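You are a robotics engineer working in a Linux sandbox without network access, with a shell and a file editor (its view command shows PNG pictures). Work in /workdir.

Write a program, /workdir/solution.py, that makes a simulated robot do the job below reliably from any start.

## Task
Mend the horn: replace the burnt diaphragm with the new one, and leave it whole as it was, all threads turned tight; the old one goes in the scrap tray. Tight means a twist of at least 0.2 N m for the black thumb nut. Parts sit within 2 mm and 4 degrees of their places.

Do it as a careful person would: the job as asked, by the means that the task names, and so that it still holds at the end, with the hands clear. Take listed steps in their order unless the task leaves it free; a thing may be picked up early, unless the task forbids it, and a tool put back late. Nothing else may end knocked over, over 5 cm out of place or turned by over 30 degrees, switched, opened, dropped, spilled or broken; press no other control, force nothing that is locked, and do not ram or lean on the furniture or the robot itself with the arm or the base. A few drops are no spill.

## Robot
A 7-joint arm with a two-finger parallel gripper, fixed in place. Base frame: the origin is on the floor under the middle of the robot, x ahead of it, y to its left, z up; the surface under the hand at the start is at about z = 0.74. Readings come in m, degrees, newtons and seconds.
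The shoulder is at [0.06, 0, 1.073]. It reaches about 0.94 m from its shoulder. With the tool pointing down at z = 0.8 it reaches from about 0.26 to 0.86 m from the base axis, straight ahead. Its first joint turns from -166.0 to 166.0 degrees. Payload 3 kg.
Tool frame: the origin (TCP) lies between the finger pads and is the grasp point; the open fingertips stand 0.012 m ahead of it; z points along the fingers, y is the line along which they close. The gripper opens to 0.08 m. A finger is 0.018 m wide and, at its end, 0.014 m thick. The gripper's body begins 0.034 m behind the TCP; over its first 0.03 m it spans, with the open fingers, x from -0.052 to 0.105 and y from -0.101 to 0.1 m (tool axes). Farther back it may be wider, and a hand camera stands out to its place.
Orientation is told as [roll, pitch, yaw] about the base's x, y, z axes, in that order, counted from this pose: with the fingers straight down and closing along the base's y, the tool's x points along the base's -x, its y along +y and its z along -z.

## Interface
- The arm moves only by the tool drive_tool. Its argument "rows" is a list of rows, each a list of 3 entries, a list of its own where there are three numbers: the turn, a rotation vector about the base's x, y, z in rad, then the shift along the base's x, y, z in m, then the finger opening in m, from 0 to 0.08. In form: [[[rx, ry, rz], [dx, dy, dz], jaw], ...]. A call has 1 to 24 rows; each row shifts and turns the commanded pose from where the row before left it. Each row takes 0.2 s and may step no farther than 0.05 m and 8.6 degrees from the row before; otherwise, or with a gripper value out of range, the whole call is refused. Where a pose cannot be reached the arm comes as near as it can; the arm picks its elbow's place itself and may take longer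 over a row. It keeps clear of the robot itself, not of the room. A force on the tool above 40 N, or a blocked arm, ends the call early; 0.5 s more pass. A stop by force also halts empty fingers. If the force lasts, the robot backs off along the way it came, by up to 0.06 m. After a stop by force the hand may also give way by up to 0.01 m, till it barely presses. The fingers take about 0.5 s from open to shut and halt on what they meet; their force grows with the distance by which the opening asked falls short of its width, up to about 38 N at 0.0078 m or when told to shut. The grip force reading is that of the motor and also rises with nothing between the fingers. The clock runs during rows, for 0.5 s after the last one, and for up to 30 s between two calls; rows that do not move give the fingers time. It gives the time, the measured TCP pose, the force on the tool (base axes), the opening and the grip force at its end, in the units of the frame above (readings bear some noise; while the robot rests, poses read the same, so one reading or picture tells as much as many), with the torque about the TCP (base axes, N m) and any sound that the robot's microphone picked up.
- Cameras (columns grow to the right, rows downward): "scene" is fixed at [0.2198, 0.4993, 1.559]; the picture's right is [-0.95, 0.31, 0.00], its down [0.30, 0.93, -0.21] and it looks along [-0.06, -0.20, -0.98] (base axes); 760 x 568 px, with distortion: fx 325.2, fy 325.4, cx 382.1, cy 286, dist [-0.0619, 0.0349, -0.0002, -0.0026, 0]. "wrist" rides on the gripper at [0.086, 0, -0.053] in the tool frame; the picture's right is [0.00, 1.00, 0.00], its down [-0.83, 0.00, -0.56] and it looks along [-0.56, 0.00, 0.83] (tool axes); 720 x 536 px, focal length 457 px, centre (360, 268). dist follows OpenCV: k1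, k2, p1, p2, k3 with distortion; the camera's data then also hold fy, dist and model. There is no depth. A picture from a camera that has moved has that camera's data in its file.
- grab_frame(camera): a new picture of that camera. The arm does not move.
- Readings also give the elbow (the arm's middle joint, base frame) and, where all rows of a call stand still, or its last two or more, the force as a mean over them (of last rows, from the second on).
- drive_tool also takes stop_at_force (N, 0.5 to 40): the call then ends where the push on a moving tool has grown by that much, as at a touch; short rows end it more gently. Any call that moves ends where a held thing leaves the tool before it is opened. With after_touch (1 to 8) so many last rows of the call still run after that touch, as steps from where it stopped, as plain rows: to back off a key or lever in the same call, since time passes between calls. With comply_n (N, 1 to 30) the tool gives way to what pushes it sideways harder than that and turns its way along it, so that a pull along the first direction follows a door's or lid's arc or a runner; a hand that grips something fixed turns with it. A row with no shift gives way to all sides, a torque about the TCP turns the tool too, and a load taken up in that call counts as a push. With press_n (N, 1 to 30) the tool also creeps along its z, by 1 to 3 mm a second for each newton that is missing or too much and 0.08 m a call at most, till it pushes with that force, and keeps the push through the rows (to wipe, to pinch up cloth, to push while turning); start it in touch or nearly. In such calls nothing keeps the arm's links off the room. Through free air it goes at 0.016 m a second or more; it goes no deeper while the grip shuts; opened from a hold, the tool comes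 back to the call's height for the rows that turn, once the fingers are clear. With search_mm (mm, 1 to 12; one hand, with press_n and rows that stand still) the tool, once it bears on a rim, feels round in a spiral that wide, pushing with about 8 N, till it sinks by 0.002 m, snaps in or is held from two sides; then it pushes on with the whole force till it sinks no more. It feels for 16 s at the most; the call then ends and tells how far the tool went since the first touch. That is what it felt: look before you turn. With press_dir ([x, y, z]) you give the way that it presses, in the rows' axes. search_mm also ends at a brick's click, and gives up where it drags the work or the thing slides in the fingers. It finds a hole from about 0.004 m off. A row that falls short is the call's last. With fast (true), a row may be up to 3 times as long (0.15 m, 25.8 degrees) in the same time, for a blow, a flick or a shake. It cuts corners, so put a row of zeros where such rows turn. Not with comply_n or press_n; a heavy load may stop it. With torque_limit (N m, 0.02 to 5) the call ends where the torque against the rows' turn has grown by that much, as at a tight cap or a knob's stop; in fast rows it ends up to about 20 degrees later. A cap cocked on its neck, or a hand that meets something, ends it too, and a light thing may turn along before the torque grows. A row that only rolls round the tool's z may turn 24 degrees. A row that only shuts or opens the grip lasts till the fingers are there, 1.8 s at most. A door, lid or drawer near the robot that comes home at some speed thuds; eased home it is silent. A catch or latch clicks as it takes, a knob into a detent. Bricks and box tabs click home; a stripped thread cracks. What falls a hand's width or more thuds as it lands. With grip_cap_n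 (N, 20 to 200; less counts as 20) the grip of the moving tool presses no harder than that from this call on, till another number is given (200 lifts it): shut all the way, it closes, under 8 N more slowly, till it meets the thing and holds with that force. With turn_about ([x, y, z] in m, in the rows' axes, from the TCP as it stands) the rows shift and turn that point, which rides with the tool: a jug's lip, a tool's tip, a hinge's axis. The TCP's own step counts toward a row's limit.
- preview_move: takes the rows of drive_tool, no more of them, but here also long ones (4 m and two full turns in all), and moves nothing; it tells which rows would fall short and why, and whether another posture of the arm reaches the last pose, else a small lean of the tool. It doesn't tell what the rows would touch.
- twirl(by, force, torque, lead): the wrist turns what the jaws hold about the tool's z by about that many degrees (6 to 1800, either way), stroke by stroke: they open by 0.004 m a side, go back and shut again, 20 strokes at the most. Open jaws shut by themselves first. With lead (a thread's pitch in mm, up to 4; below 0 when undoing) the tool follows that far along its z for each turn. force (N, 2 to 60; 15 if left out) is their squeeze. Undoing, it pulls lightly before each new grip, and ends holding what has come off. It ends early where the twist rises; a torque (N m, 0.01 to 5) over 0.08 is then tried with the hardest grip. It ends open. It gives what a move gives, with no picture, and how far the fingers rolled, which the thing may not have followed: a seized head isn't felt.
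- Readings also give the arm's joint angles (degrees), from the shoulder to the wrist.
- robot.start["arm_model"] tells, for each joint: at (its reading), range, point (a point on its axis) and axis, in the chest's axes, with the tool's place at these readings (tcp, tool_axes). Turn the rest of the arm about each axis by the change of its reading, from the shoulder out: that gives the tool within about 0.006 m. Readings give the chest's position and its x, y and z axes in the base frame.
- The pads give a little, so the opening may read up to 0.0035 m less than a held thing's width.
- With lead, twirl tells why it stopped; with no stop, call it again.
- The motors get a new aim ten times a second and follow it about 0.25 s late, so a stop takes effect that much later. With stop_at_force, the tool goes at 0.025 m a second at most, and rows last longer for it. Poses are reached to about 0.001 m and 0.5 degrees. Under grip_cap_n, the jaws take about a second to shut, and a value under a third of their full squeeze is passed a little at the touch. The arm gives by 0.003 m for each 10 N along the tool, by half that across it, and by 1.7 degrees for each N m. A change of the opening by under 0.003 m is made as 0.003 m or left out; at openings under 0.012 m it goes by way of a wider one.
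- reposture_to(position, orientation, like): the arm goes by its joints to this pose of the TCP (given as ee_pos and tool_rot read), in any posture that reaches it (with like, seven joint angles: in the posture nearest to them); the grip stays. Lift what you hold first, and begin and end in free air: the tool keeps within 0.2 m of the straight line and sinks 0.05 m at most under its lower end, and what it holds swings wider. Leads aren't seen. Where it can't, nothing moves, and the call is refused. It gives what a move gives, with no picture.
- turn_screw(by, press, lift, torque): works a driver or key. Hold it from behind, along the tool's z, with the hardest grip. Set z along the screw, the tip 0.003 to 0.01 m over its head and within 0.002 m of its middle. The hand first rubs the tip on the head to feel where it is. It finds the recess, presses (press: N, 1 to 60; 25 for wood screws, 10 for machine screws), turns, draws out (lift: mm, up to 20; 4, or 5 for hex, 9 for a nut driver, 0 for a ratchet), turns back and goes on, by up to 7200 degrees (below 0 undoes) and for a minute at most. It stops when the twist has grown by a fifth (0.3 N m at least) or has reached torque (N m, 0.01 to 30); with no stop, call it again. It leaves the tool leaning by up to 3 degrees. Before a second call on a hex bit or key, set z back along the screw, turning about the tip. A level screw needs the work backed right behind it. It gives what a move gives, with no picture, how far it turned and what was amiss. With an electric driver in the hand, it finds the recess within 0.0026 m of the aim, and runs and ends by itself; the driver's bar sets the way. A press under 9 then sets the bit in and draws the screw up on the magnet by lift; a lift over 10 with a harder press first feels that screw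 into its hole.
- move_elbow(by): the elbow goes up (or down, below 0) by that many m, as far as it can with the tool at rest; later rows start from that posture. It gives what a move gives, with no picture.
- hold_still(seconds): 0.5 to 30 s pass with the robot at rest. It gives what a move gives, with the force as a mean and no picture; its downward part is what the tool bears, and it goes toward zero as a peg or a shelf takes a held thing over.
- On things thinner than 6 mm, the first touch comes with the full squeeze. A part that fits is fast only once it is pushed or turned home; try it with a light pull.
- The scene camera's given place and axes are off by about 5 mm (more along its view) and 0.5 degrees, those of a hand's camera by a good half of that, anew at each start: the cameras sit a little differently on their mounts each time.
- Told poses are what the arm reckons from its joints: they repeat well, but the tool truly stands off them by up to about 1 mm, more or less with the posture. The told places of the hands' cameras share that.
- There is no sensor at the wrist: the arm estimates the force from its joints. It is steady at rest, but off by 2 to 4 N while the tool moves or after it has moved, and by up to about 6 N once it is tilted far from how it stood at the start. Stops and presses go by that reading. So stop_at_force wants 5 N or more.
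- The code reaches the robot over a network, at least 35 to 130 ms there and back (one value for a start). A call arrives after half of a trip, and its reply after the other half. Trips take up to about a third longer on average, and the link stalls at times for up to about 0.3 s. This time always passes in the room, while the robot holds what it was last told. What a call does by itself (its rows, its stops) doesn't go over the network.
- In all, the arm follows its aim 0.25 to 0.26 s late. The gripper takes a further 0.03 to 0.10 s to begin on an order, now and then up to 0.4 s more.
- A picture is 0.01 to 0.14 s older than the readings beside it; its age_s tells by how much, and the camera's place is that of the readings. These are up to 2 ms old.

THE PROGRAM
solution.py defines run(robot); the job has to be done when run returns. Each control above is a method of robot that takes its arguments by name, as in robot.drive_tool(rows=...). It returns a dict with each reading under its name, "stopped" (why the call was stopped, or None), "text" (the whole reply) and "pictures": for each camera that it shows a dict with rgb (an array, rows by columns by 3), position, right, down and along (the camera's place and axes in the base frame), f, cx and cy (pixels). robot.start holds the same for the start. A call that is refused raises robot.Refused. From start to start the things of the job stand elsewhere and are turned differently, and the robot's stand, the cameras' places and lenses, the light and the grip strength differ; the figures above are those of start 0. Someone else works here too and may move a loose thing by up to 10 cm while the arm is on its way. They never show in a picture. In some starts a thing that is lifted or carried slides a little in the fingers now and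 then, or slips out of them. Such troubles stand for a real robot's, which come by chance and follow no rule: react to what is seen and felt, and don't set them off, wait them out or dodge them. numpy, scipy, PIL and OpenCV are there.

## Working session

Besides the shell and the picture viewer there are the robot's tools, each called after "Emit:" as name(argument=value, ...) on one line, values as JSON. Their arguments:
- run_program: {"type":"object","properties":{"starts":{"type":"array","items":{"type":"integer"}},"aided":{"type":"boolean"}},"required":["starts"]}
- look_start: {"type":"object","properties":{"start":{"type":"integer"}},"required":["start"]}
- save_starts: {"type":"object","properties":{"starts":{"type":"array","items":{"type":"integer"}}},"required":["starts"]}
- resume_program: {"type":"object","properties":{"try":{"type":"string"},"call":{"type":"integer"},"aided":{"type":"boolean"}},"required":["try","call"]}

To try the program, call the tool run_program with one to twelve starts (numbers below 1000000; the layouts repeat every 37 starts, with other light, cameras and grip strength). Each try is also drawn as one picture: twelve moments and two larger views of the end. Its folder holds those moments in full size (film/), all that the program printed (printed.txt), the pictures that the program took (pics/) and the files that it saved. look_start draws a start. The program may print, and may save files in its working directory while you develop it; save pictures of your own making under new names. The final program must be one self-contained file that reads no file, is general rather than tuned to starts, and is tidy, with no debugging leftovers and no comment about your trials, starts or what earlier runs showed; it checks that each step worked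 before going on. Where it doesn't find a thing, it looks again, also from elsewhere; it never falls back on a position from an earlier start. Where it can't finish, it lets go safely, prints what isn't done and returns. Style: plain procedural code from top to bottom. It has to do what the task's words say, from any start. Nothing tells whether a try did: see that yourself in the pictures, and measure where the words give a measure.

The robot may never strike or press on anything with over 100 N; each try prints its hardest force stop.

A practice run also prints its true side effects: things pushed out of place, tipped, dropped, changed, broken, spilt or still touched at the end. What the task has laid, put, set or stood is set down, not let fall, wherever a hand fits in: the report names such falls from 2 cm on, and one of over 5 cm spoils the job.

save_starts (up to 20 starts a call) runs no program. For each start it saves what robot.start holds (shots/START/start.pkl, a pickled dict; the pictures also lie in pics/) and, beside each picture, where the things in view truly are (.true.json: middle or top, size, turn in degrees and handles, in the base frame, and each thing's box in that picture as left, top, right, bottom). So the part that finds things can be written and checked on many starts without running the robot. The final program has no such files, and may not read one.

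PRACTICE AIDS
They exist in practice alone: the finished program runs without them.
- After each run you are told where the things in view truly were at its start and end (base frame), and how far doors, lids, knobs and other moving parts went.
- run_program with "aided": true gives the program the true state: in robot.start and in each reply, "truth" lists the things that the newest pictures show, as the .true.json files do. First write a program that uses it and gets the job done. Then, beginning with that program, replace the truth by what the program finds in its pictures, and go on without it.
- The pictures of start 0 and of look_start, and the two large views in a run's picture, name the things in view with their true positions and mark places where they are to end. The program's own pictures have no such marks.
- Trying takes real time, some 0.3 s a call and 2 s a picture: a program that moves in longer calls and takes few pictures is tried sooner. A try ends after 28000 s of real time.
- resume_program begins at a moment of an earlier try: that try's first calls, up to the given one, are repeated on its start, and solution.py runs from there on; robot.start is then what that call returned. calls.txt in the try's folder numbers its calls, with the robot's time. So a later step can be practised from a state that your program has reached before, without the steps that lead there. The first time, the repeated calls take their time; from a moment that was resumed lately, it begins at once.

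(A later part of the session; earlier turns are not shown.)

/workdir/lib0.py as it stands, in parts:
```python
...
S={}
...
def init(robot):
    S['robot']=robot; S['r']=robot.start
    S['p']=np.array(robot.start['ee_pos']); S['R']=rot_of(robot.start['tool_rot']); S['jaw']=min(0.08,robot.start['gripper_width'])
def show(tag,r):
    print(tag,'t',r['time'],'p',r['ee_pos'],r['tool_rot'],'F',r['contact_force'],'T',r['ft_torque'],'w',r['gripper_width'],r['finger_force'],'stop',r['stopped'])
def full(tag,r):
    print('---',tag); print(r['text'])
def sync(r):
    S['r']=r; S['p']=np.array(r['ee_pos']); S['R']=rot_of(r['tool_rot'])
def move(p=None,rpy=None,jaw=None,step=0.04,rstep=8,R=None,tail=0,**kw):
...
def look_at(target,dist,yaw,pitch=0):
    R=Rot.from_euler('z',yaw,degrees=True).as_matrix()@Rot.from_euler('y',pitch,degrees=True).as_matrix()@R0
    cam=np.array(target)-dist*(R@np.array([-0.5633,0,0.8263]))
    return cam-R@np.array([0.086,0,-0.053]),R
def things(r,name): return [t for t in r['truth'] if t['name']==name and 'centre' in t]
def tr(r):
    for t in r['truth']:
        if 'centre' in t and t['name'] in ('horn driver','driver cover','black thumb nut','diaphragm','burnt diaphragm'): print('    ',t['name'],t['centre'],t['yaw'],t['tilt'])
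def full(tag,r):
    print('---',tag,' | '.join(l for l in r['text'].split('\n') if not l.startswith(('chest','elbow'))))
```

```bash
cd /workdir; d=$(ls -d runs/* | tail -1); echo $d; grep -v "^    " $d/printed.txt | cut -c1-420; ls $d/pics/*.png
```

```text
runs/007_start11
--- repost time: 194.4 | ee_pos: [0.2001, 0.3496, 0.9201] | tool_rot: [0.0, 0.0, 0.2] | contact_force: [-0.3, 1.6, -2.2] | ft_torque: [-0.16, -0.14, -0.12] | gripper_width: 0.0249 | finger_force: 20.3 | joint angles: [40.7, -15.4, 29.8, 159.4, 13.5, 34.8, 58.3]
--- down time: 197.6 | ee_pos: [0.2009, 0.3499, 0.7551] | tool_rot: [0.0, 0.0, 0.2] | contact_force: [-1.3, -0.2, -3.1] | ft_torque: [-0.05, -0.12, -0.02] | gripper_width: 0.0249 | finger_force: 20.4 | joint angles: [50.5, 21.2, 9.1, 154.6, -36.9, 5.5, 95.7] | joints allow a turn about the tool's z of: [100.0, -330.0] | stopped in row 6: the force on the tool changed by as much as was asked; the commanded pose now li
above t 203.2 p [0.4163, 0.521, 0.9297] [0.0, 0.2, -0.2] F [-1.0, 1.0, -1.9] T [-0.2, -0.28, 0.08] w 0.0397 0.1 stop None
down t 206.2 p [0.4153, 0.5212, 0.8693] [0.1, 0.1, -0.2] F [-0.5, 0.7, -2.0] T [-0.09, -0.28, -0.11] w 0.0397 0.0 stop None
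--- twirl time: 271.4 | ee_pos: [0.4166, 0.5202, 0.8726] | tool_rot: [-0.1, -0.2, -79.5] | contact_force: [-0.5, 0.7, -2.4] | mean force: [-0.47, 0.81, -2.44] | ft_torque: [-0.15, 0.12, 0.01] | gripper_width: 0.039 | finger_force: 0.0 | joint angles: [4.9, 48.0, 57.8, 105.8, -49.5, 55.9, -195.3] | fingers rolled: -1000.0 | strokes: 6
105.80473732948303
--- twirl time: 343.0 | ee_pos: [0.4163, 0.5205, 0.8755] | tool_rot: [0.2, 0.4, -79.2] | contact_force: [-1.9, -0.5, -2.4] | mean force: [-1.8, -0.6, -2.32] | ft_torque: [0.02, -0.2, -0.04] | gripper_width: 0.039 | finger_force: 0.1 | joint angles: [6.2, 45.5, 55.6, 106.7, -46.8, 53.6, -197.0] | fingers rolled: -900.0 | strokes: 6
99.56043243408203
--- repost time: 351.0 | ee_pos: [0.2605, 0.3504, 0.9205] | tool_rot: [0.0, -0.2, 0.1] | contact_force: [-0.8, 0.3, -0.5] | ft_torque: [0.01, 0.09, -0.14] | gripper_width: 0.0 | finger_force: 23.5 | joint angles: [51.7, -9.3, 9.0, 154.9, 2.2, 34.2, 58.6]
--- down time: 354.4 | ee_pos: [0.2598, 0.3493, 0.7521] | tool_rot: [-0.1, -0.2, 0.1] | contact_force: [-1.4, -2.9, 2.1] | ft_torque: [0.1, -0.05, -0.08] | gripper_width: 0.0 | finger_force: 23.3 | joint angles: [56.8, 22.4, 1.6, 152.2, -8.6, 5.5, 66.7] | joints allow a turn about the tool's z of: [110.0, -320.0] | stopped in row 6: the force on the tool changed by as much as was asked; the commanded pose now lies on
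above t 360.5 p [0.457, 0.4529, 0.93] [0.0, 0.4, 60.2] F [-2.4, 0.0, -1.3] T [0.09, -0.27, 0.06] w 0.0397 0.1 stop None
down t 363.6 p [0.4568, 0.4525, 0.8689] [-0.1, 0.2, 59.9] F [-0.7, 1.4, -4.3] T [-0.21, 0.02, 0.01] w 0.0397 0.0 stop None
--- twirl time: 428.1 | ee_pos: [0.4567, 0.4522, 0.8719] | tool_rot: [0.4, 0.1, -89.3] | contact_force: [-1.3, 1.3, -1.6] | mean force: [-1.31, 1.23, -1.45] | ft_torque: [-0.12, -0.11, 0.03] | gripper_width: 0.0391 | finger_force: 0.2 | joint angles: [0.0, 38.3, 51.7, 113.9, -41.4, 47.8, -195.4] | fingers rolled: -930.0 | strokes: 6
103.44260334968567
--- twirl time: 500.0 | ee_pos: [0.4566, 0.4514, 0.8744] | tool_rot: [-0.7, 0.6, -88.8] | contact_force: [-1.0, 1.4, -3.3] | mean force: [-0.99, 1.39, -3.34] | ft_torque: [-0.11, -0.2, -0.18] | gripper_width: 0.0391 | finger_force: 0.2 | joint angles: [-3.1, 40.6, 55.2, 113.5, -43.2, 49.6, -195.3] | fingers rolled: -900.0 | strokes: 6
89.24176979064941
--- repost time: 507.8 | ee_pos: [0.3198, 0.3201, 0.9201] | tool_rot: [0.0, -0.2, -0.1] | contact_force: [0.3, 0.0, -1.5] | ft_torque: [0.07, -0.01, -0.06] | gripper_width: 0.0 | finger_force: 22.4 | joint angles: [41.6, -7.9, 9.7, 153.4, 2.1, 34.3, 49.5]
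--- down time: 511.1 | ee_pos: [0.321, 0.3198, 0.7522] | tool_rot: [-0.1, -0.1, 0.0] | contact_force: [-1.9, -1.0, -1.8] | ft_torque: [-0.05, -0.19, 0.11] | gripper_width: 0.0 | finger_force: 22.1 | joint angles: [48.1, 23.1, 1.4, 150.5, -6.0, 6.5, 55.4] | joints allow a turn about the tool's z of: [120.0, -310.0] | stopped in row 6: the force on the tool changed by as much as was asked; the commanded pose now lies o
horn t 516.5 p [0.4129, 0.4761, 0.9384] [-0.2, -0.1, 0.0] F [0.3, -0.5, -1.5] T [-0.01, -0.17, 0.02] w 0.0446 0.2 stop None
horn t 519.7 p [0.4164, 0.4708, 0.9397] [0.1, 0.5, 90.4] F [-1.1, 2.1, -1.1] T [-0.39, -0.07, 0.01] w 0.0446 0.0 stop None
above t 522.1 p [0.4174, 0.4748, 0.9312] [0.3, -0.3, 29.3] F [-1.4, 1.1, -1.7] T [-0.21, -0.21, -0.14] w 0.0397 0.0 stop None
down t 525.2 p [0.4172, 0.4747, 0.8682] [0.3, -0.3, 29.6] F [-2.0, 2.4, -2.5] T [-0.35, -0.24, 0.0] w 0.0397 0.0 stop None
--- grip time: 526.2 | ee_pos: [0.4171, 0.4746, 0.8681] | tool_rot: [0.2, -0.3, 29.6] | contact_force: [-2.0, 2.0, -2.6] | mean force: [-1.75, 2.45, -2.44] | ft_torque: [-0.36, -0.28, -0.01] | gripper_width: 0.0167 | finger_force: 40.4 | joint angles: [43.7, 24.4, 9.4, 118.1, -6.2, 37.6, 27.7] | joints allow a turn about the tool's z of: [130.0, -270.0]
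--- lift time: 530.3 | ee_pos: [0.4165, 0.4751, 0.9303] | tool_rot: [0.3, 0.0, 29.6] | contact_force: [1.1, 0.9, -30.6] | ft_torque: [-0.07, 0.1, -0.06] | gripper_width: 0.0167 | finger_force: 41.2 | joint angles: [42.8, 17.9, 10.7, 117.1, -4.3, 45.3, 26.4] | joints allow a turn about the tool's z of: [100.0, -270.0]
carry t 533.5 p [0.5789, 0.3512, 0.9303] [-0.1, -0.3, 90.0] F [-0.7, 0.9, -30.1] T [-0.1, 0.01, -0.15] w 0.0167 41.2 stop None
carry t 534.9 p [0.5827, 0.3577, 0.8739] [-0.2, -1.3, 89.8] F [-5.9, -1.2, -5.7] T [-0.12, 0.3, -0.26] w 0.0167 40.7 stop stopped in row 4: the force on the tool passed its limit at 40 N (the readings are from after the stop); the commanded pose is now the measured one
--- down time: 535.9 | ee_pos: [0.5828, 0.3576, 0.8751] | tool_rot: [-0.1, -1.1, 89.9] | contact_force: [0.0, 3.5, -22.6] | ft_torque: [-0.46, 0.19, -0.05] | gripper_width: 0.0167 | finger_force: 41.0 | joint angles: [22.0, 29.3, 12.9, 109.2, -8.2, 41.7, -50.5] | joints allow a turn about the tool's z of: [210.0, -180.0] | stops so far: 1, the hardest at 40 N | stopped in row 2: the force on the tool changed by as mu
horn t 542.8 p [0.4168, 0.4651, 0.9272] [-0.1, -0.1, 90.2] F [-0.2, 1.8, -1.8] T [-0.13, 0.0, 0.1] w 0.0397 0.1 stop None
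[{'name': 'horn driver', 'centre': [0.582, 0.356, 0.801], 'size': [0.176, 0.176, 0.123], 'yaw': 61.0, 'tilt': 0, 'foot_top_z': [0.74, 0.863]}, {'name': 'diaphragm', 'centre': [0.564, 0.577, 0.749], 'size': [0.058, 0.058, 0.018], 'yaw': -95.0, 'tilt': 0, 'foot_top_z': [0.74, 0.758]}, {'name': 'driver cover', 'centre': [0.582, 0.355, 0.854], 'size': [0.112, 0.112, 0.044], 'yaw': 61.0, 'tilt': 0, 'foot_top_z': [0.832, 0
horn t 545.2 p [0.4088, 0.4694, 0.9274] [0.2, 0.1, 30.0] F [-0.9, 1.9, -0.7] T [-0.14, 0.03, 0.02] w 0.0397 0.0 stop None
[{'name': 'horn driver', 'centre': [0.582, 0.356, 0.801], 'size': [0.176, 0.176, 0.123], 'yaw': 61.0, 'tilt': 0, 'foot_top_z': [0.74, 0.863]}, {'name': 'diaphragm', 'centre': [0.564, 0.577, 0.749], 'size': [0.058, 0.058, 0.018], 'yaw': -95.0, 'tilt': 0, 'foot_top_z': [0.74, 0.758]}, {'name': 'driver cover', 'centre': [0.582, 0.355, 0.854], 'size': [0.112, 0.112, 0.044], 'yaw': 61.0, 'tilt': 0, 'foot_top_z': [0.832, 0
horn t 546.9 p [0.4479, 0.4927, 0.9207] [0.0, 30.0, 29.9] F [0.2, 0.8, -1.7] T [-0.18, 0.15, -0.18] w 0.0397 0.2 stop None
[{'name': 'horn driver', 'centre': [0.582, 0.356, 0.801], 'size': [0.176, 0.176, 0.123], 'yaw': 61.0, 'tilt': 0, 'foot_top_z': [0.74, 0.863]}, {'name': 'diaphragm', 'centre': [0.564, 0.577, 0.749], 'size': [0.058, 0.058, 0.018], 'yaw': -95.0, 'tilt': 0, 'foot_top_z': [0.74, 0.758]}, {'name': 'driver cover', 'centre': [0.582, 0.355, 0.854], 'size': [0.112, 0.112, 0.044], 'yaw': 61.0, 'tilt': 0, 'foot_top_z': [0.832, 0
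runs/007_start11/pics/023_wrist.png
runs/007_start11/pics/029_wrist.png
runs/007_start11/pics/032_wrist.png
runs/007_start11/pics/040_wrist.png
runs/007_start11/pics/045_wrist.png
runs/007_start11/pics/048_wrist.png
runs/007_start11/pics/057_wrist.png
runs/007_start11/pics/062_wrist.png
runs/007_start11/pics/065_wrist.png
runs/007_start11/pics/068_wrist.png
runs/007_start11/pics/070_wrist.png
runs/007_start11/pics/074_wrist.png
runs/007_start11/pics/077_wrist.png
runs/007_start11/pics/081_wrist.png
runs/007_start11/pics/084_wrist.png
runs/007_start11/pics/087_wrist.png
runs/007_start11/pics/089_wrist.png
runs/007_start11/pics/091_wrist.png
```

```bash
cd /workdir; cat > body.py <<'E'
import time
def run(robot):
    t0=time.time()
    init(robot)
    H=np.array(things(robot.start,'horn driver')[0]['centre']); D=np.array(things(robot.start,'diaphragm')[0]['centre'])
    b=np.degrees(np.arctan2(H[1],H[0]-0.06))
    u=np.array([np.cos(np.radians(b)),np.sin(np.radians(b)),0])
    p=H-0.14*u; p[2]=1.08
    move(p,[0,0,b]); robot.grab_frame(camera='wrist'); robot.grab_frame(camera='scene')
    p=H-0.25*u; p[2]=1.08
    move(p,[0,30,b]); robot.grab_frame(camera='wrist')
    for dy,dist in ((-80,0.16),(0,0.16),(80,0.16),(170,0.16)):
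        p,R=look_at([H[0],H[1],0.86],dist,b+dy,0)
        p[2]=max(p[2],0.93)
        r=move([p[0],p[1],max(p[2],S['p'][2])],R=R) if dy==-80 else None
        r=move(p,R=R); show('horn',r); robot.grab_frame(camera='wrist')
    print('wall',t0,time.time())
E
cat lib0.py body.py > solution.py
```

```text
(no output)
```

Emit:
run_program(starts=[0,3,8,20,22,32], aided=true)

```text
start 0: the program ran to its end; ended at 18 s after 14 calls; force stops 0; side effects: none; picture: runs/008_start0/film.png
truly, at the start (base frame, m): horn driver middle [0.484, 0.447, 0.801], turned -1.0 degrees; diaphragm middle [0.692, 0.478, 0.749], turned -23.0 degrees; driver cover middle [0.484, 0.447, 0.854], turned -1.0 degrees; black thumb nut middle [0.485, 0.493, 0.862], turned -1.0 degrees; black thumb nut middle [0.444, 0.425, 0.862], turned -1.0 degrees; black thumb nut middle [0.523, 0.424, 0.862], turned -1.0 degrees; scrap tray top [0.28, 0.5, 0.744], turned 0.0 degrees; test speaker middle [0.0, 0.635, 0.786], turned 0.0 degrees; blue plug middle [0.024, 0.488, 0.747], turned 0.0 degrees; blue lead middle [0.0, 0.364, 0.743]; scrap tray middle [0.28, 0.5, 0.752], turned 0.0 degrees
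truly, at the end (base frame, m): horn driver middle [0.484, 0.447, 0.801], turned -1.0 degrees; driver cover middle [0.484, 0.447, 0.854], turned -1.0 degrees; black thumb nut middle [0.485, 0.493, 0.862], turned -1.0 degrees; black thumb nut middle [0.444, 0.425, 0.862], turned -1.0 degrees; black thumb nut middle [0.523, 0.424, 0.862], turned -1.0 degrees; scrap tray top [0.28, 0.5, 0.744], turned 0.0 degrees; scrap tray middle [0.28, 0.5, 0.752], turned 0.0 degrees; horn driver leaflet middle [0.365, 0.78, 0.873], turned 6.0 degrees
horn t 8.3 p [0.4799, 0.4498, 0.9393] [0.3, 0.0, -33.6] F [0.7, -0.8, 0.2] T [-0.02, 0.14, 0.02] w 0.0799 0.0 stop None
horn t 11.4 p [0.481, 0.4435, 0.9389] [-0.1, 0.1, 46.4] F [-0.5, -0.9, 0.9] T [0.09, -0.31, -0.11] w 0.0799 0.0 stop None
horn t 14.3 p [0.487, 0.4439, 0.9388] [0.2, -0.2, 126.7] F [-0.1, -1.3, 0.1] T [0.04, -0.12, 0.11] w 0.0799 0.1 stop None
horn t 17.4 p [0.4877, 0.4494, 0.939] [-0.4, 0.2, -143.6] F [2.2, -1.1, 1.1] T [0.19, 0.29, 0.0] w 0.0799 0.0 stop None
wall 1798415909.8353403 1798415925.3146145

start 3: the program ran to its end; ended at 17 s after 14 calls; force stops 0; side effects: none; picture: runs/008_start3/film.png
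truly, at the start (base frame, m): horn driver middle [0.537, 0.536, 0.801], turned 1.0 degrees; diaphragm middle [0.518, 0.374, 0.749], turned -162.0 degrees; driver cover middle [0.537, 0.536, 0.854], turned 1.0 degrees; black thumb nut middle [0.536, 0.582, 0.862], turned 1.0 degrees; black thumb nut middle [0.498, 0.512, 0.862], turned 1.0 degrees; black thumb nut middle [0.577, 0.513, 0.862], turned 1.0 degrees; scrap tray top [0.366, 0.51, 0.744], turned -93.0 degrees
truly, at the end (base frame, m): horn driver middle [0.537, 0.536, 0.801], turned 1.0 degrees; diaphragm middle [0.518, 0.374, 0.749], turned -162.0 degrees; driver cover middle [0.537, 0.536, 0.854], turned 1.0 degrees; black thumb nut middle [0.536, 0.582, 0.862], turned 1.0 degrees; black thumb nut middle [0.498, 0.512, 0.862], turned 1.0 degrees; black thumb nut middle [0.577, 0.513, 0.862], turned 1.0 degrees; scrap tray top [0.366, 0.51, 0.744], turned -93.0 degrees; scrap tray middle [0.366, 0.51, 0.752], turned -93.0 degrees; horn driver leaflet middle [0.525, 0.785, 0.873], turned 2.0 degrees
horn t 8.0 p [0.5336, 0.5385, 0.9385] [0.1, 0.2, -31.6] F [-0.9, -0.2, 1.4] T [0.08, -0.19, 0.2] w 0.0799 0.1 stop None
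horn t 10.6 p [0.5347, 0.533, 0.9399] [-0.2, -0.4, 48.5] F [-0.3, 0.3, 1.7] T [-0.06, 0.01, 0.11] w 0.0799 0.0 stop None
horn t 13.3 p [0.5393, 0.5323, 0.9391] [-0.3, 0.3, 128.2] F [-0.1, 0.2, 1.6] T [-0.15, -0.07, 0.06] w 0.0799 0.0 stop None
horn t 16.4 p [0.5409, 0.5384, 0.9388] [0.3, -0.1, -141.8] F [-0.4, 0.4, 1.4] T [0.09, -0.02, 0.08] w 0.0799 0.0 stop None
wall 1798415893.8486533 1798415910.9807377

start 8: the program ran to its end; ended at 19 s after 14 calls; force stops 0; side effects: none; picture: runs/008_start8/film.png
truly, at the start (base frame, m): horn driver middle [0.563, 0.575, 0.801], turned 19.0 degrees; diaphragm middle [0.734, 0.481, 0.749], turned -79.0 degrees; driver cover middle [0.563, 0.575, 0.854], turned 19.0 degrees; black thumb nut middle [0.547, 0.618, 0.862], turned 19.0 degrees; black thumb nut middle [0.533, 0.54, 0.862], turned 19.0 degrees; black thumb nut middle [0.608, 0.566, 0.862], turned 19.0 degrees; scrap tray top [0.28, 0.65, 0.744], turned 0.0 degrees
truly, at the end (base frame, m): horn driver middle [0.563, 0.575, 0.801], turned 19.0 degrees; diaphragm middle [0.734, 0.481, 0.749], turned -79.0 degrees; driver cover middle [0.563, 0.575, 0.854], turned 19.0 degrees; black thumb nut middle [0.547, 0.618, 0.862], turned 19.0 degrees; black thumb nut middle [0.533, 0.54, 0.862], turned 19.0 degrees; black thumb nut middle [0.608, 0.566, 0.862], turned 19.0 degrees; scrap tray top [0.28, 0.65, 0.744], turned 0.0 degrees; scrap tray middle [0.28, 0.65, 0.752], turned 0.0 degrees; horn driver leaflet middle [0.361, 0.869, 0.873], turned 10.0 degrees
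horn t 9.1 p [0.56, 0.5777, 0.9391] [0.2, 0.3, -30.9] F [0.8, -0.2, -0.6] T [0.08, 0.09, -0.03] w 0.0801 0.0 stop None
horn t 11.8 p [0.5601, 0.5709, 0.9389] [-0.1, -0.2, 49.0] F [1.4, -0.5, -0.2] T [0.02, 0.26, -0.12] w 0.0801 0.1 stop None
horn t 15.3 p [0.5641, 0.5737, 0.939] [-0.3, 0.0, 128.6] F [1.4, -1.0, -1.0] T [0.05, 0.19, -0.06] w 0.0801 0.1 stop None
horn t 18.4 p [0.5671, 0.5774, 0.939] [0.1, 0.1, -140.9] F [2.0, -1.9, -0.2] T [0.22, 0.17, -0.06] w 0.0801 0.0 stop None
wall 1798415893.58207 1798415912.5360212

start 20: the program ran to its end; ended at 18 s after 14 calls; force stops 0; side effects: none; picture: runs/008_start20/film.png
truly, at the start (base frame, m): horn driver middle [0.557, 0.575, 0.801], turned 22.0 degrees; diaphragm middle [0.556, 0.396, 0.749], turned 42.0 degrees; driver cover middle [0.557, 0.575, 0.854], turned 22.0 degrees; black thumb nut middle [0.54, 0.617, 0.862], turned 22.0 degrees; black thumb nut middle [0.529, 0.538, 0.862], turned 22.0 degrees; black thumb nut middle [0.603, 0.568, 0.862], turned 22.0 degrees; scrap tray top [0.33, 0.6, 0.744], turned 0.0 degrees; blue lead middle [0.05, 0.464, 0.743]; blue plug middle [0.026, 0.588, 0.747], turned 0.0 degrees; blue plug middle [0.074, 0.588, 0.747], turned 0.0 degrees; yellow plug middle [-0.056, 0.589, 0.747], turned 0.0 degrees
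truly, at the end (base frame, m): horn driver middle [0.557, 0.575, 0.801], turned 22.0 degrees; diaphragm middle [0.556, 0.396, 0.749], turned 42.0 degrees; driver cover middle [0.557, 0.575, 0.854], turned 22.0 degrees; black thumb nut middle [0.54, 0.617, 0.862], turned 22.0 degrees; black thumb nut middle [0.529, 0.538, 0.862], turned 22.0 degrees; black thumb nut middle [0.603, 0.568, 0.862], turned 22.0 degrees; scrap tray top [0.33, 0.6, 0.744], turned 0.0 degrees; horn driver leaflet middle [0.448, 0.807, 0.873], turned 0.0 degrees; scrap tray middle [0.33, 0.6, 0.752], turned 0.0 degrees
horn t 9.0 p [0.5536, 0.5777, 0.9392] [0.0, 0.3, -30.9] F [0.3, 1.3, -2.4] T [-0.07, 0.19, -0.11] w 0.0801 0.1 stop None
horn t 12.0 p [0.5545, 0.5721, 0.9394] [-0.1, -0.1, 49.3] F [0.1, 1.0, -1.5] T [-0.06, 0.03, 0.08] w 0.0801 0.1 stop None
horn t 14.8 p [0.5594, 0.5721, 0.9382] [0.1, -0.2, 129.3] F [-0.2, 1.1, -3.1] T [-0.04, 0.03, -0.05] w 0.0801 0.0 stop None
horn t 17.9 p [0.5613, 0.5782, 0.9397] [0.1, 0.0, -140.8] F [-0.3, 1.2, -1.2] T [-0.1, 0.09, 0.01] w 0.0801 0.0 stop None
wall 1798415910.420597 1798415926.1189246

start 22: the program ran to its end; ended at 17 s after 14 calls; force stops 0; side effects: none; picture: runs/008_start22/film.png
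truly, at the start (base frame, m): horn driver middle [0.545, 0.592, 0.801], turned -21.0 degrees; diaphragm middle [0.737, 0.517, 0.749], turned -8.0 degrees; driver cover middle [0.545, 0.592, 0.854], turned -21.0 degrees; black thumb nut middle [0.562, 0.635, 0.862], turned -21.0 degrees; black thumb nut middle [0.5, 0.584, 0.862], turned -21.0 degrees; black thumb nut middle [0.574, 0.556, 0.862], turned -21.0 degrees; scrap tray top [0.28, 0.65, 0.744], turned 0.0 degrees
truly, at the end (base frame, m): horn driver middle [0.545, 0.592, 0.801], turned -21.0 degrees; diaphragm middle [0.737, 0.517, 0.749], turned -8.0 degrees; driver cover middle [0.545, 0.592, 0.854], turned -21.0 degrees; black thumb nut middle [0.562, 0.635, 0.862], turned -21.0 degrees; black thumb nut middle [0.5, 0.584, 0.862], turned -21.0 degrees; black thumb nut middle [0.574, 0.556, 0.862], turned -21.0 degrees; scrap tray top [0.28, 0.65, 0.744], turned 0.0 degrees; horn driver leaflet middle [0.454, 0.898, 0.873], turned -20.0 degrees; scrap tray middle [0.28, 0.65, 0.752], turned 0.0 degrees
horn t 8.2 p [0.5412, 0.5942, 0.9406] [0.3, 0.2, -29.2] F [-3.6, 1.1, 2.4] T [-0.17, -0.35, -0.03] w 0.08 0.0 stop None
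horn t 10.9 p [0.5423, 0.5886, 0.9386] [-0.1, -0.3, 50.9] F [-0.6, 2.1, 2.1] T [-0.33, -0.04, 0.1] w 0.08 0.1 stop None
horn t 13.8 p [0.5473, 0.5887, 0.9397] [-0.2, 0.0, 130.8] F [-0.3, 0.5, 0.9] T [-0.02, 0.1, 0.01] w 0.08 0.1 stop None
horn t 16.9 p [0.5491, 0.5951, 0.9397] [0.0, 0.3, -139.6] F [-1.1, 1.7, 1.2] T [-0.32, -0.09, -0.05] w 0.08 0.1 stop None
wall 1798415893.534994 1798415911.4440124

start 32: the program ran to its end; ended at 17 s after 14 calls; force stops 0; side effects: none; picture: runs/008_start32/film.png
truly, at the start (base frame, m): horn driver middle [0.666, 0.044, 0.801], turned -26.0 degrees; diaphragm middle [0.748, -0.151, 0.749], turned -36.0 degrees; driver cover middle [0.666, 0.044, 0.854], turned -26.0 degrees; black thumb nut middle [0.686, 0.086, 0.862], turned -26.0 degrees; black thumb nut middle [0.62, 0.042, 0.862], turned -26.0 degrees; black thumb nut middle [0.691, 0.006, 0.862], turned -26.0 degrees; scrap tray top [0.552, 0.226, 0.744], turned -45.0 degrees
truly, at the end (base frame, m): horn driver middle [0.666, 0.044, 0.801], turned -26.0 degrees; diaphragm middle [0.748, -0.151, 0.749], turned -36.0 degrees; driver cover middle [0.666, 0.044, 0.854], turned -26.0 degrees; black thumb nut middle [0.686, 0.086, 0.862], turned -26.0 degrees; black thumb nut middle [0.62, 0.042, 0.862], turned -26.0 degrees; black thumb nut middle [0.691, 0.006, 0.862], turned -26.0 degrees; scrap tray top [0.552, 0.226, 0.744], turned -45.0 degrees; horn driver leaflet middle [0.773, 0.279, 0.873], turned -44.0 degrees; scrap tray middle [0.552, 0.226, 0.752], turned -45.0 degrees
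horn t 8.1 p [0.6647, 0.0483, 0.9381] [0.0, 0.0, -75.7] F [0.6, 0.8, 1.4] T [-0.25, -0.03, 0.05] w 0.0799 0.1 stop None
horn t 10.9 p [0.6613, 0.0432, 0.9399] [0.0, 0.3, 4.2] F [-0.2, 0.3, -0.1] T [-0.18, 0.16, 0.13] w 0.0799 0.0 stop None
horn t 13.7 p [0.6655, 0.0395, 0.9386] [0.1, 0.0, 84.2] F [-0.3, 1.4, -1.1] T [-0.2, 0.11, 0.15] w 0.0799 0.0 stop None
horn t 16.8 p [0.6704, 0.0436, 0.9398] [0.1, 0.0, 174.3] F [-1.3, -0.7, -0.2] T [-0.13, -0.24, 0.11] w 0.0799 0.0 stop None
wall 1798415892.4577134 1798415910.019598
```

```bash
cd /workdir; ls -d runs/*; grep wall runs/*/printed.txt
```

```text
runs/002_start1
runs/004_start11
runs/005_start11
runs/006_start11
runs/007_start11
runs/008_start0
runs/008_start20
runs/008_start22
runs/008_start3
runs/008_start32
runs/008_start8
runs/008_start0/printed.txt:wall 1798415909.8353403 1798415925.3146145
runs/008_start20/printed.txt:wall 1798415910.420597 1798415926.1189246
runs/008_start22/printed.txt:wall 1798415893.534994 1798415911.4440124
runs/008_start3/printed.txt:wall 1798415893.8486533 1798415910.9807377
runs/008_start32/printed.txt:wall 1798415892.4577134 1798415910.019598
runs/008_start8/printed.txt:wall 1798415893.58207 1798415912.5360212
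```

```bash
cd /workdir; cat > body.py <<'E'
import time
Z=[0,0,0]
def put(p):
    move([S['p'][0],S['p'][1],0.92])
    r=robot_.reposture_to(position=[float(p[0]),float(p[1]),0.92],orientation=[0,0,40],like=[50,10,0,130,0,40,10]); sync(r); full('repost',r)
    robot_.grab_frame(camera='wrist')
    move([p[0],p[1],0.775])
    r=move([p[0],p[1],0.745],stop_at_force=6,step=0.005); show('down',r)
    r=move(jaw=0.045); 
    r=move([p[0],p[1],0.82]); 
    tr(robot_.grab_frame(camera='wrist'))
    r=move([p[0],p[1],0.93]); 
def run(robot):
    global robot_
    robot_=robot
    S['robot']=robot; sync(robot.start); S['jaw']=0.0
    put([0.2,0.35])
    for n,yaw,pl in (([0.416,0.521],-40,[0.26,0.35]),([0.457,0.453],-40,[0.32,0.32])):
        r=move([n[0],n[1],0.93],[0,0,yaw],jaw=0.04); show('above',r)
        r=move([n[0],n[1],0.869],stop_at_force=8); show('down',r)
        a=np.radians(24)*0.999
        t=time.time()
        for i in range(12):
            rows=[[Z,Z,0.0]]+[[[0,0,a],Z,0.0]]*10+[[Z,Z,0.0]]
            r=robot.drive_tool(rows=rows,grip_cap_n=200); full('turn',r)
            r=robot.drive_tool(rows=[[Z,[0,0,0.003],0.0],[Z,Z,0.0],[Z,Z,0.0]]); show('pull',r)
            if r['contact_force'][2]>-5.5: break
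            r=robot.drive_tool(rows=[[Z,[0,0,-0.003+0.00066],0.0],[Z,Z,0.0],[Z,Z,0.036]]+[[[0,0,-a],Z,0.036]]*10); show('back',r)
        print(time.time()-t)
        sync(r); S['jaw']=0.0
        tr(robot.grab_frame(camera='wrist'))
        r=move(S['p']+[0,0,0.015],stop_at_force=8); show('lift',r)
        if r['stopped']: return
        put(pl)
    for yaw in (0,90):
        p,R=look_at([0.417,0.475,0.86],0.16,yaw,0)
        r=move(p,R=R); show('horn',r); robot.grab_frame(camera='wrist')
    r=move([0.417,0.475,0.93],[0,0,30],jaw=0.04); show('above',r)
    r=move([0.417,0.475,0.869],stop_at_force=8); show('down',r)
    r=move(jaw=0.0,grip_cap_n=200); full('grip',r)
    tr(robot.grab_frame(camera='wrist'))
    r=move([0.417,0.475,0.93],step=0.005,stop_at_force=15); full('lift',r)
    if r['stopped']: return
    tr(robot.grab_frame(camera='wrist'))
    r=move([0.58,0.35,0.93],[0,0,90]); show('carry',r)
    r=move([0.58,0.35,0.795]); show('carry',r)
    r=move([0.58,0.35,0.765],stop_at_force=6,step=0.005); full('down',r)
    tr(robot.grab_frame(camera='wrist'))
    move(jaw=0.04)
    r=move([0.58,0.35,0.86]); tr(robot.grab_frame(camera='wrist'))
    r=move([0.58,0.35,0.93]); 
    for yaw,pitch in ((90,0),(30,0),(30,30)):
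        p,R=look_at([0.417,0.475,0.84],0.17,yaw,pitch)
        r=move(p,R=R); show('horn',r); g=robot.grab_frame(camera='wrist')
    print([t for t in g['truth'] if 'diaph' in t['name']])
E
cat lib0.py body.py > solution.py
```

```text
(no output)
```

Emit:
resume_program(try="runs/006_start11", call=15, aided=true)

```text
start 11: the program crashed; ended at 284 s after 44 calls; force stops 0; side effects: hd nut0 is still touched; picture: runs/009_start11/film.png
truly, at the start (base frame, m): horn driver middle [0.417, 0.475, 0.801], turned 1.0 degrees; diaphragm middle [0.564, 0.577, 0.749], turned -95.0 degrees; driver cover middle [0.417, 0.475, 0.854], turned 1.0 degrees; black thumb nut middle [0.416, 0.521, 0.862], turned 1.0 degrees; black thumb nut middle [0.378, 0.452, 0.862], turned 1.0 degrees; black thumb nut middle [0.457, 0.453, 0.862], turned 1.0 degrees; scrap tray top [0.23, 0.5, 0.744], turned 0.0 degrees; scrap tray middle [0.23, 0.5, 0.752], turned 0.0 degrees; horn driver leaflet middle [0.306, 0.736, 0.873], turned 4.0 degrees
truly, at the end (base frame, m): horn driver middle [0.417, 0.475, 0.801], turned 1.0 degrees; diaphragm middle [0.564, 0.577, 0.749], turned -95.0 degrees; driver cover middle [0.417, 0.475, 0.854], turned 1.0 degrees; black thumb nut middle [0.416, 0.521, 0.913], turned -116.0 degrees; black thumb nut middle [0.2, 0.351, 0.748], turned 175.0 degrees; black thumb nut middle [0.457, 0.453, 0.862], turned 1.0 degrees; scrap tray top [0.23, 0.5, 0.744], turned 0.0 degrees; horn driver leaflet middle [0.306, 0.736, 0.873], turned 4.0 degrees; scrap tray middle [0.23, 0.5, 0.752], turned 0.0 degrees
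[2.4, 50.9, 61.6, 105.7, -53.7, 58.1, -112.8] | joints allow a turn about the tool's z of: [290.0, -100.0]
pull t 265.7 p [0.4164, 0.5205, 0.8746] [0.0, 0.3, -160.0] F [-1.3, 1.5, -6.8] T [-0.08, -0.01, -0.04] w 0.0245 41.1 stop None
back t 269.1 p [0.4166, 0.5214, 0.8749] [-0.2, 0.2, -40.6] F [-1.8, 1.8, -1.1] T [-0.37, -0.17, 0.08] w 0.0355 0.1 stop None
--- turn time: 272.3 | ee_pos: [0.4166, 0.5208, 0.8753] | tool_rot: [0.0, 0.3, -160.1] | contact_force: [-1.2, 0.8, 0.2] | ft_torque: [-0.21, -0.33, -0.11] | gripper_width: 0.0245 | finger_force: 40.6 | joint angles: [2.7, 50.5, 61.2, 105.6, -53.2, 57.9, -113.0] | joints allow a turn about the tool's z of: [290.0, -100.0]
pull t 273.6 p [0.4166, 0.5208, 0.8753] [0.0, 0.3, -160.2] F [-1.0, 1.6, -8.2] T [-0.18, -0.34, -0.09] w 0.0245 40.7 stop None
back t 277.0 p [0.4162, 0.5206, 0.876] [-0.1, 0.3, -40.2] F [-1.0, 2.3, -1.0] T [-0.35, -0.29, 0.0] w 0.0355 0.1 stop None
--- turn time: 280.2 | ee_pos: [0.4162, 0.5208, 0.8752] | tool_rot: [-0.1, 0.2, -160.0] | contact_force: [-1.1, 1.0, -2.2] | ft_torque: [-0.21, -0.3, -0.1] | gripper_width: 0.0245 | finger_force: 41.4 | joint angles: [2.1, 51.3, 62.0, 105.6, -54.0, 58.4, -112.7] | joints allow a turn about the tool's z of: [290.0, -100.0]
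pull t 281.4 p [0.4164, 0.5206, 0.8785] [-0.1, 0.2, -160.1] F [-1.2, 1.1, -3.2] T [-0.15, -0.2, -0.12] w 0.0245 41.3 stop None
152.1891314983368
     horn driver [0.417, 0.475, 0.801] 1.0 0
     diaphragm [0.564, 0.577, 0.749] -95.0 0
     driver cover [0.417, 0.475, 0.854] 1.0 0
     black thumb nut [0.416, 0.521, 0.872] -116.0 0
     black thumb nut [0.457, 0.453, 0.862] 1.0 0
lift t 282.8 p [0.4166, 0.5204, 0.8935] [-0.1, 0.2, -160.1] F [-0.5, 1.6, -2.5] T [-0.28, -0.28, -0.09] w 0.0245 41.1 stop None
Traceback (most recent call last):
  File "solution.py", line 71, in run
    put(pl)
    ~~~^^^^
  File "solution.py", line 42, in put
    r=robot_.reposture_to(position=[float(p[0]),float(p[1]),0.92],orientation=[0,0,40],like=[50,10,0,130,0,40,10]); sync(r); full('repost',r)
Refused: it found no way there; nothing moved
```

```bash
cd /workdir; d=$(ls -d runs/* | tail -1); echo $d; grep -v "^    " $d/printed.txt | sed 's/joint angles.*//; s/mean force[^|]*|//' | cut -c1-220; ls $d/pics/*.png | xargs -n1 basename | xargs
```

```text
runs/009_start11
--- repost time: 193.5 | ee_pos: [0.2003, 0.35, 0.9199] | tool_rot: [-0.1, 0.0, 40.0] | contact_force: [0.1, 1.6, -1.0] | ft_torque: [-0.26, -0.04, -0.14] | gripper_width: 0.0249 | finger_force: 20.3 | 
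down t 197.0 p [0.2003, 0.3502, 0.7549] [-0.2, 0.0, 40.0] F [-0.1, 0.6, -1.9] T [-0.11, -0.07, -0.01] w 0.0249 20.3 stop stopped in row 7: the force on the tool changed by as much as was asked; the commanded pose now lie
above t 203.2 p [0.416, 0.5214, 0.9304] [-0.3, 0.2, -39.9] F [-1.0, 1.0, -2.1] T [-0.2, -0.27, 0.1] w 0.0397 0.2 stop None
down t 206.3 p [0.4167, 0.5211, 0.8689] [-0.1, 0.2, -39.7] F [-1.4, 0.5, -1.7] T [-0.09, -0.3, -0.06] w 0.0397 0.0 stop None
--- turn time: 209.5 | ee_pos: [0.4171, 0.5206, 0.8696] | tool_rot: [0.2, 0.2, -160.3] | contact_force: [-0.6, -2.2, -2.1] | ft_torque: [0.14, 0.08, -0.05] | gripper_width: 0.0247 | finger_force: 41.1 | 
pull t 210.7 p [0.4171, 0.5206, 0.8696] [0.0, 0.1, -160.4] F [-0.4, 1.3, -9.9] T [0.07, 0.01, -0.03] w 0.0247 40.9 stop None
back t 214.2 p [0.4169, 0.5206, 0.8696] [0.2, 0.2, -40.6] F [-0.1, 0.3, -2.4] T [0.07, 0.0, -0.08] w 0.0357 0.0 stop None
--- turn time: 217.4 | ee_pos: [0.4168, 0.5206, 0.8701] | tool_rot: [0.0, 0.2, -160.2] | contact_force: [0.1, 2.0, -2.8] | ft_torque: [-0.24, 0.17, -0.16] | gripper_width: 0.0247 | finger_force: 41.0 | 
pull t 218.6 p [0.4168, 0.5205, 0.8701] [-0.2, 0.1, -160.3] F [0.7, 2.8, -8.7] T [-0.2, 0.21, -0.2] w 0.0247 41.4 stop None
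back t 222.0 p [0.4171, 0.5211, 0.8704] [-0.2, 0.2, -40.6] F [-0.3, 1.2, -1.4] T [-0.17, -0.15, -0.22] w 0.0357 0.0 stop None
--- turn time: 225.2 | ee_pos: [0.4167, 0.5206, 0.8707] | tool_rot: [0.0, 0.3, -160.1] | contact_force: [-0.2, 0.2, -2.1] | ft_torque: [0.05, 0.01, 0.11] | gripper_width: 0.0245 | finger_force: 41.2 | 
pull t 226.5 p [0.4167, 0.5206, 0.8707] [-0.1, 0.2, -160.2] F [-0.6, 2.7, -10.8] T [-0.13, -0.16, 0.13] w 0.0245 41.0 stop None
back t 229.7 p [0.4166, 0.5205, 0.8717] [0.2, 0.1, -40.4] F [-0.8, 1.6, -3.0] T [-0.18, -0.07, 0.09] w 0.0355 0.0 stop None
--- turn time: 232.9 | ee_pos: [0.4166, 0.5206, 0.8722] | tool_rot: [0.0, 0.2, -160.0] | contact_force: [-0.6, -0.3, 1.5] | ft_torque: [-0.02, -0.13, -0.02] | gripper_width: 0.0245 | finger_force: 41.1 | 
pull t 234.1 p [0.4167, 0.5207, 0.8722] [0.0, 0.1, -160.1] F [0.0, 0.3, -6.5] T [0.05, -0.08, 0.0] w 0.0245 40.5 stop None
back t 237.6 p [0.417, 0.5212, 0.8721] [-0.2, 0.1, -40.4] F [-0.9, 0.8, -1.4] T [-0.03, -0.11, -0.19] w 0.0355 0.0 stop None
--- turn time: 240.9 | ee_pos: [0.4167, 0.5207, 0.8726] | tool_rot: [0.0, 0.3, -160.0] | contact_force: [-1.2, -0.2, 1.2] | ft_torque: [0.11, -0.06, 0.08] | gripper_width: 0.0245 | finger_force: 40.5 | 
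pull t 242.1 p [0.4167, 0.5207, 0.8727] [0.0, 0.3, -160.1] F [-0.8, 0.5, -6.7] T [0.15, -0.08, 0.09] w 0.0245 41.2 stop None
back t 245.5 p [0.4171, 0.5211, 0.8731] [0.0, 0.0, -40.5] F [-0.7, 1.0, -3.2] T [-0.25, -0.2, 0.17] w 0.0355 0.2 stop None
--- turn time: 248.8 | ee_pos: [0.4165, 0.5205, 0.873] | tool_rot: [-0.1, 0.2, -160.0] | contact_force: [0.0, 0.5, 0.0] | ft_torque: [0.01, -0.02, 0.1] | gripper_width: 0.0245 | finger_force: 40.9 | 
pull t 250.0 p [0.4165, 0.5205, 0.873] [-0.1, 0.2, -160.1] F [0.1, 1.3, -8.1] T [0.04, -0.04, 0.12] w 0.0245 40.5 stop None
back t 253.4 p [0.4166, 0.5209, 0.873] [0.2, 0.2, -40.3] F [-1.3, 2.7, -0.5] T [-0.35, -0.18, 0.21] w 0.0355 0.0 stop None
--- turn time: 256.6 | ee_pos: [0.4168, 0.5207, 0.8735] | tool_rot: [0.1, 0.1, -160.1] | contact_force: [-2.4, 0.9, -2.4] | ft_torque: [0.17, -0.08, 0.03] | gripper_width: 0.0245 | finger_force: 40.9 | 
pull t 257.8 p [0.4168, 0.5207, 0.8735] [0.1, 0.1, -160.1] F [-1.9, 0.9, -8.1] T [0.16, -0.1, 0.05] w 0.0245 41.4 stop None
back t 261.3 p [0.4173, 0.5209, 0.8742] [0.0, 0.3, -40.4] F [0.5, 0.3, -2.4] T [-0.01, 0.05, 0.04] w 0.0355 0.0 stop None
--- turn time: 264.5 | ee_pos: [0.4164, 0.5205, 0.8746] | tool_rot: [-0.1, 0.3, -160.0] | contact_force: [-1.4, 1.1, -1.2] | ft_torque: [-0.13, -0.01, -0.03] | gripper_width: 0.0245 | finger_force: 41.3 | 
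pull t 265.7 p [0.4164, 0.5205, 0.8746] [0.0, 0.3, -160.0] F [-1.3, 1.5, -6.8] T [-0.08, -0.01, -0.04] w 0.0245 41.1 stop None
back t 269.1 p [0.4166, 0.5214, 0.8749] [-0.2, 0.2, -40.6] F [-1.8, 1.8, -1.1] T [-0.37, -0.17, 0.08] w 0.0355 0.1 stop None
--- turn time: 272.3 | ee_pos: [0.4166, 0.5208, 0.8753] | tool_rot: [0.0, 0.3, -160.1] | contact_force: [-1.2, 0.8, 0.2] | ft_torque: [-0.21, -0.33, -0.11] | gripper_width: 0.0245 | finger_force: 40.6 | 
pull t 273.6 p [0.4166, 0.5208, 0.8753] [0.0, 0.3, -160.2] F [-1.0, 1.6, -8.2] T [-0.18, -0.34, -0.09] w 0.0245 40.7 stop None
back t 277.0 p [0.4162, 0.5206, 0.876] [-0.1, 0.3, -40.2] F [-1.0, 2.3, -1.0] T [-0.35, -0.29, 0.0] w 0.0355 0.1 stop None
--- turn time: 280.2 | ee_pos: [0.4162, 0.5208, 0.8752] | tool_rot: [-0.1, 0.2, -160.0] | contact_force: [-1.1, 1.0, -2.2] | ft_torque: [-0.21, -0.3, -0.1] | gripper_width: 0.0245 | finger_force: 41.4 | 
pull t 281.4 p [0.4164, 0.5206, 0.8785] [-0.1, 0.2, -160.1] F [-1.2, 1.1, -3.2] T [-0.15, -0.2, -0.12] w 0.0245 41.3 stop None
152.1891314983368
lift t 282.8 p [0.4166, 0.5204, 0.8935] [-0.1, 0.2, -160.1] F [-0.5, 1.6, -2.5] T [-0.28, -0.28, -0.09] w 0.0245 41.1 stop None
Traceback (most recent call last):
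  File "solution.py", line 71, in run
  File "solution.py", line 42, in put
Refused: it found no way there; nothing moved
023_wrist.png 026_wrist.png 032_wrist.png 071_wrist.png
```

```bash
cd /workdir; tail -2 runs/009_start11/calls.txt; python3 - <<'E'
s=open('body.py').read()
s=s.replace("""    r=robot_.reposture_to(position=[float(p[0]),float(p[1]),0.92],orientation=[0,0,40],like=[50,10,0,130,0,40,10]); sync(r); full('repost',r)
""","""    move(None,[0,0,120]); r=move([p[0],p[1],0.92],[0,0,40]); full('over',r)
""")
s=s.replace("put([0.2,0.35])","put([0.26,0.35])").replace("(([0.416,0.521],-40,[0.26,0.35]),([0.457,0.453],-40,[0.32,0.32]))","(([0.457,0.453],-40,[0.32,0.32]),)")
s=s.replace("full('turn',r)","show('turn',r); z0=r['ee_pos'][2]").replace("if r['contact_force'][2]>-5.5: break","if r['ee_pos'][2]>z0+0.0015: break")
open('body.py','w').write(s)
E
cat lib0.py body.py > solution.py
```

```text
57 282.8 s drive_tool
58 283.6 s drive_tool
```

Emit:
resume_program(try="runs/009_start11", call=57, aided=true)

```text
start 11: the program ran to its end; ended at 422 s after 77 calls; force stops 0; side effects: none; picture: runs/010_start11/film.png
truly, at the start (base frame, m): horn driver middle [0.417, 0.475, 0.801], turned 1.0 degrees; diaphragm middle [0.564, 0.577, 0.749], turned -95.0 degrees; driver cover middle [0.417, 0.475, 0.854], turned 1.0 degrees; black thumb nut middle [0.416, 0.521, 0.862], turned 1.0 degrees; black thumb nut middle [0.378, 0.452, 0.862], turned 1.0 degrees; black thumb nut middle [0.457, 0.453, 0.862], turned 1.0 degrees; scrap tray top [0.23, 0.5, 0.744], turned 0.0 degrees; scrap tray middle [0.23, 0.5, 0.752], turned 0.0 degrees; horn driver leaflet middle [0.306, 0.736, 0.873], turned 4.0 degrees
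truly, at the end (base frame, m): horn driver middle [0.417, 0.475, 0.802], turned 1.0 degrees; diaphragm middle [0.564, 0.577, 0.749], turned -95.0 degrees; driver cover middle [0.58, 0.352, 0.762], turned 61.0 degrees; black thumb nut middle [0.26, 0.35, 0.748], turned 84.0 degrees; black thumb nut middle [0.2, 0.351, 0.748], turned 175.0 degrees; black thumb nut middle [0.321, 0.321, 0.748], turned 83.0 degrees; burnt diaphragm middle [0.417, 0.475, 0.841], turned 1.0 degrees; scrap tray top [0.23, 0.5, 0.744], turned 0.0 degrees; scrap tray middle [0.23, 0.5, 0.752], turned 0.0 degrees; horn driver leaflet middle [0.306, 0.736, 0.873], turned 4.0 degrees
     black thumb nut [0.26, 0.35, 0.748] 84.0 0
     black thumb nut [0.321, 0.321, 0.748] 83.0 0
--- lift time: 406.7 | ee_pos: [0.4182, 0.4749, 0.9297] | tool_rot: [0.3, -0.1, 29.7] | contact_force: [-0.9, 1.0, -5.5] | ft_torque: [-0.27, -0.06, -0.02] | gripper_width: 0.0167 | finger_force: 41.2 | joint angles: [0.1, 30.8, 56.6, 115.3, -33.0, 51.3, 44.9] | joints allow a turn about the tool's z of: [80.0, -270.0]
     horn driver [0.417, 0.475, 0.802] 1.0 0
     diaphragm [0.564, 0.577, 0.749] -95.0 0
     driver cover [0.418, 0.476, 0.915] 1.0 0
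     black thumb nut [0.26, 0.35, 0.748] 84.0 0
     black thumb nut [0.321, 0.321, 0.748] 83.0 0
carry t 409.1 p [0.5796, 0.3504, 0.9302] [0.0, 0.0, 89.5] F [0.5, 2.1, -4.8] T [-0.27, 0.11, -0.06] w 0.0167 41.1 stop None
carry t 410.5 p [0.5801, 0.3501, 0.7942] [-0.1, 0.0, 90.0] F [-1.6, 1.0, -2.9] T [-0.21, -0.24, 0.19] w 0.0167 40.8 stop None
--- down time: 412.3 | ee_pos: [0.5807, 0.3505, 0.7766] | tool_rot: [-0.1, 0.0, 90.0] | contact_force: [-0.4, 0.4, -2.2] | ft_torque: [0.01, 0.27, 0.18] | gripper_width: 0.0167 | finger_force: 41.0 | joint angles: [-10.4, 55.2, 47.9, 104.3, -55.7, 47.6, -23.5] | joints allow a turn about the tool's z of: [210.0, -190.0] | stopped in row 6: the force on the tool changed by as much as was asked; the commanded pose now lies on the row's line, as far along as the tool got
     horn driver [0.417, 0.475, 0.802] 1.0 0
     diaphragm [0.564, 0.577, 0.749] -95.0 0
     driver cover [0.58, 0.352, 0.762] 61.0 0
     black thumb nut [0.26, 0.35, 0.748] 84.0 0
     black thumb nut [0.321, 0.321, 0.748] 83.0 0
     horn driver [0.417, 0.475, 0.802] 1.0 0
     diaphragm [0.564, 0.577, 0.749] -95.0 0
     driver cover [0.58, 0.352, 0.762] 61.0 0
     black thumb nut [0.26, 0.35, 0.748] 84.0 0
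     black thumb nut [0.321, 0.321, 0.748] 83.0 0
horn t 417.5 p [0.4169, 0.4652, 0.9277] [-0.2, 0.1, 90.0] F [0.3, 0.7, -1.7] T [0.03, 0.05, -0.16] w 0.0397 0.0 stop None
horn t 419.9 p [0.4095, 0.4698, 0.9274] [0.0, -0.1, 30.0] F [-0.5, 1.8, -4.5] T [-0.22, -0.06, -0.12] w 0.0397 0.1 stop None
horn t 421.4 p [0.4482, 0.4925, 0.9212] [0.4, 30.2, 30.2] F [0.5, 3.1, -2.0] T [-0.43, 0.34, 0.08] w 0.0397 0.1 stop None
[{'name': 'diaphragm', 'centre': [0.564, 0.577, 0.749], 'size': [0.058, 0.058, 0.018], 'yaw': -95.0, 'tilt': 0, 'foot_top_z': [0.74, 0.758]}, {'name': 'burnt diaphragm', 'centre': [0.417, 0.475, 0.841], 'size': [0.058, 0.058, 0.018], 'yaw': 1.0, 'tilt': 0, 'foot_top_z': [0.832, 0.85]}]
```

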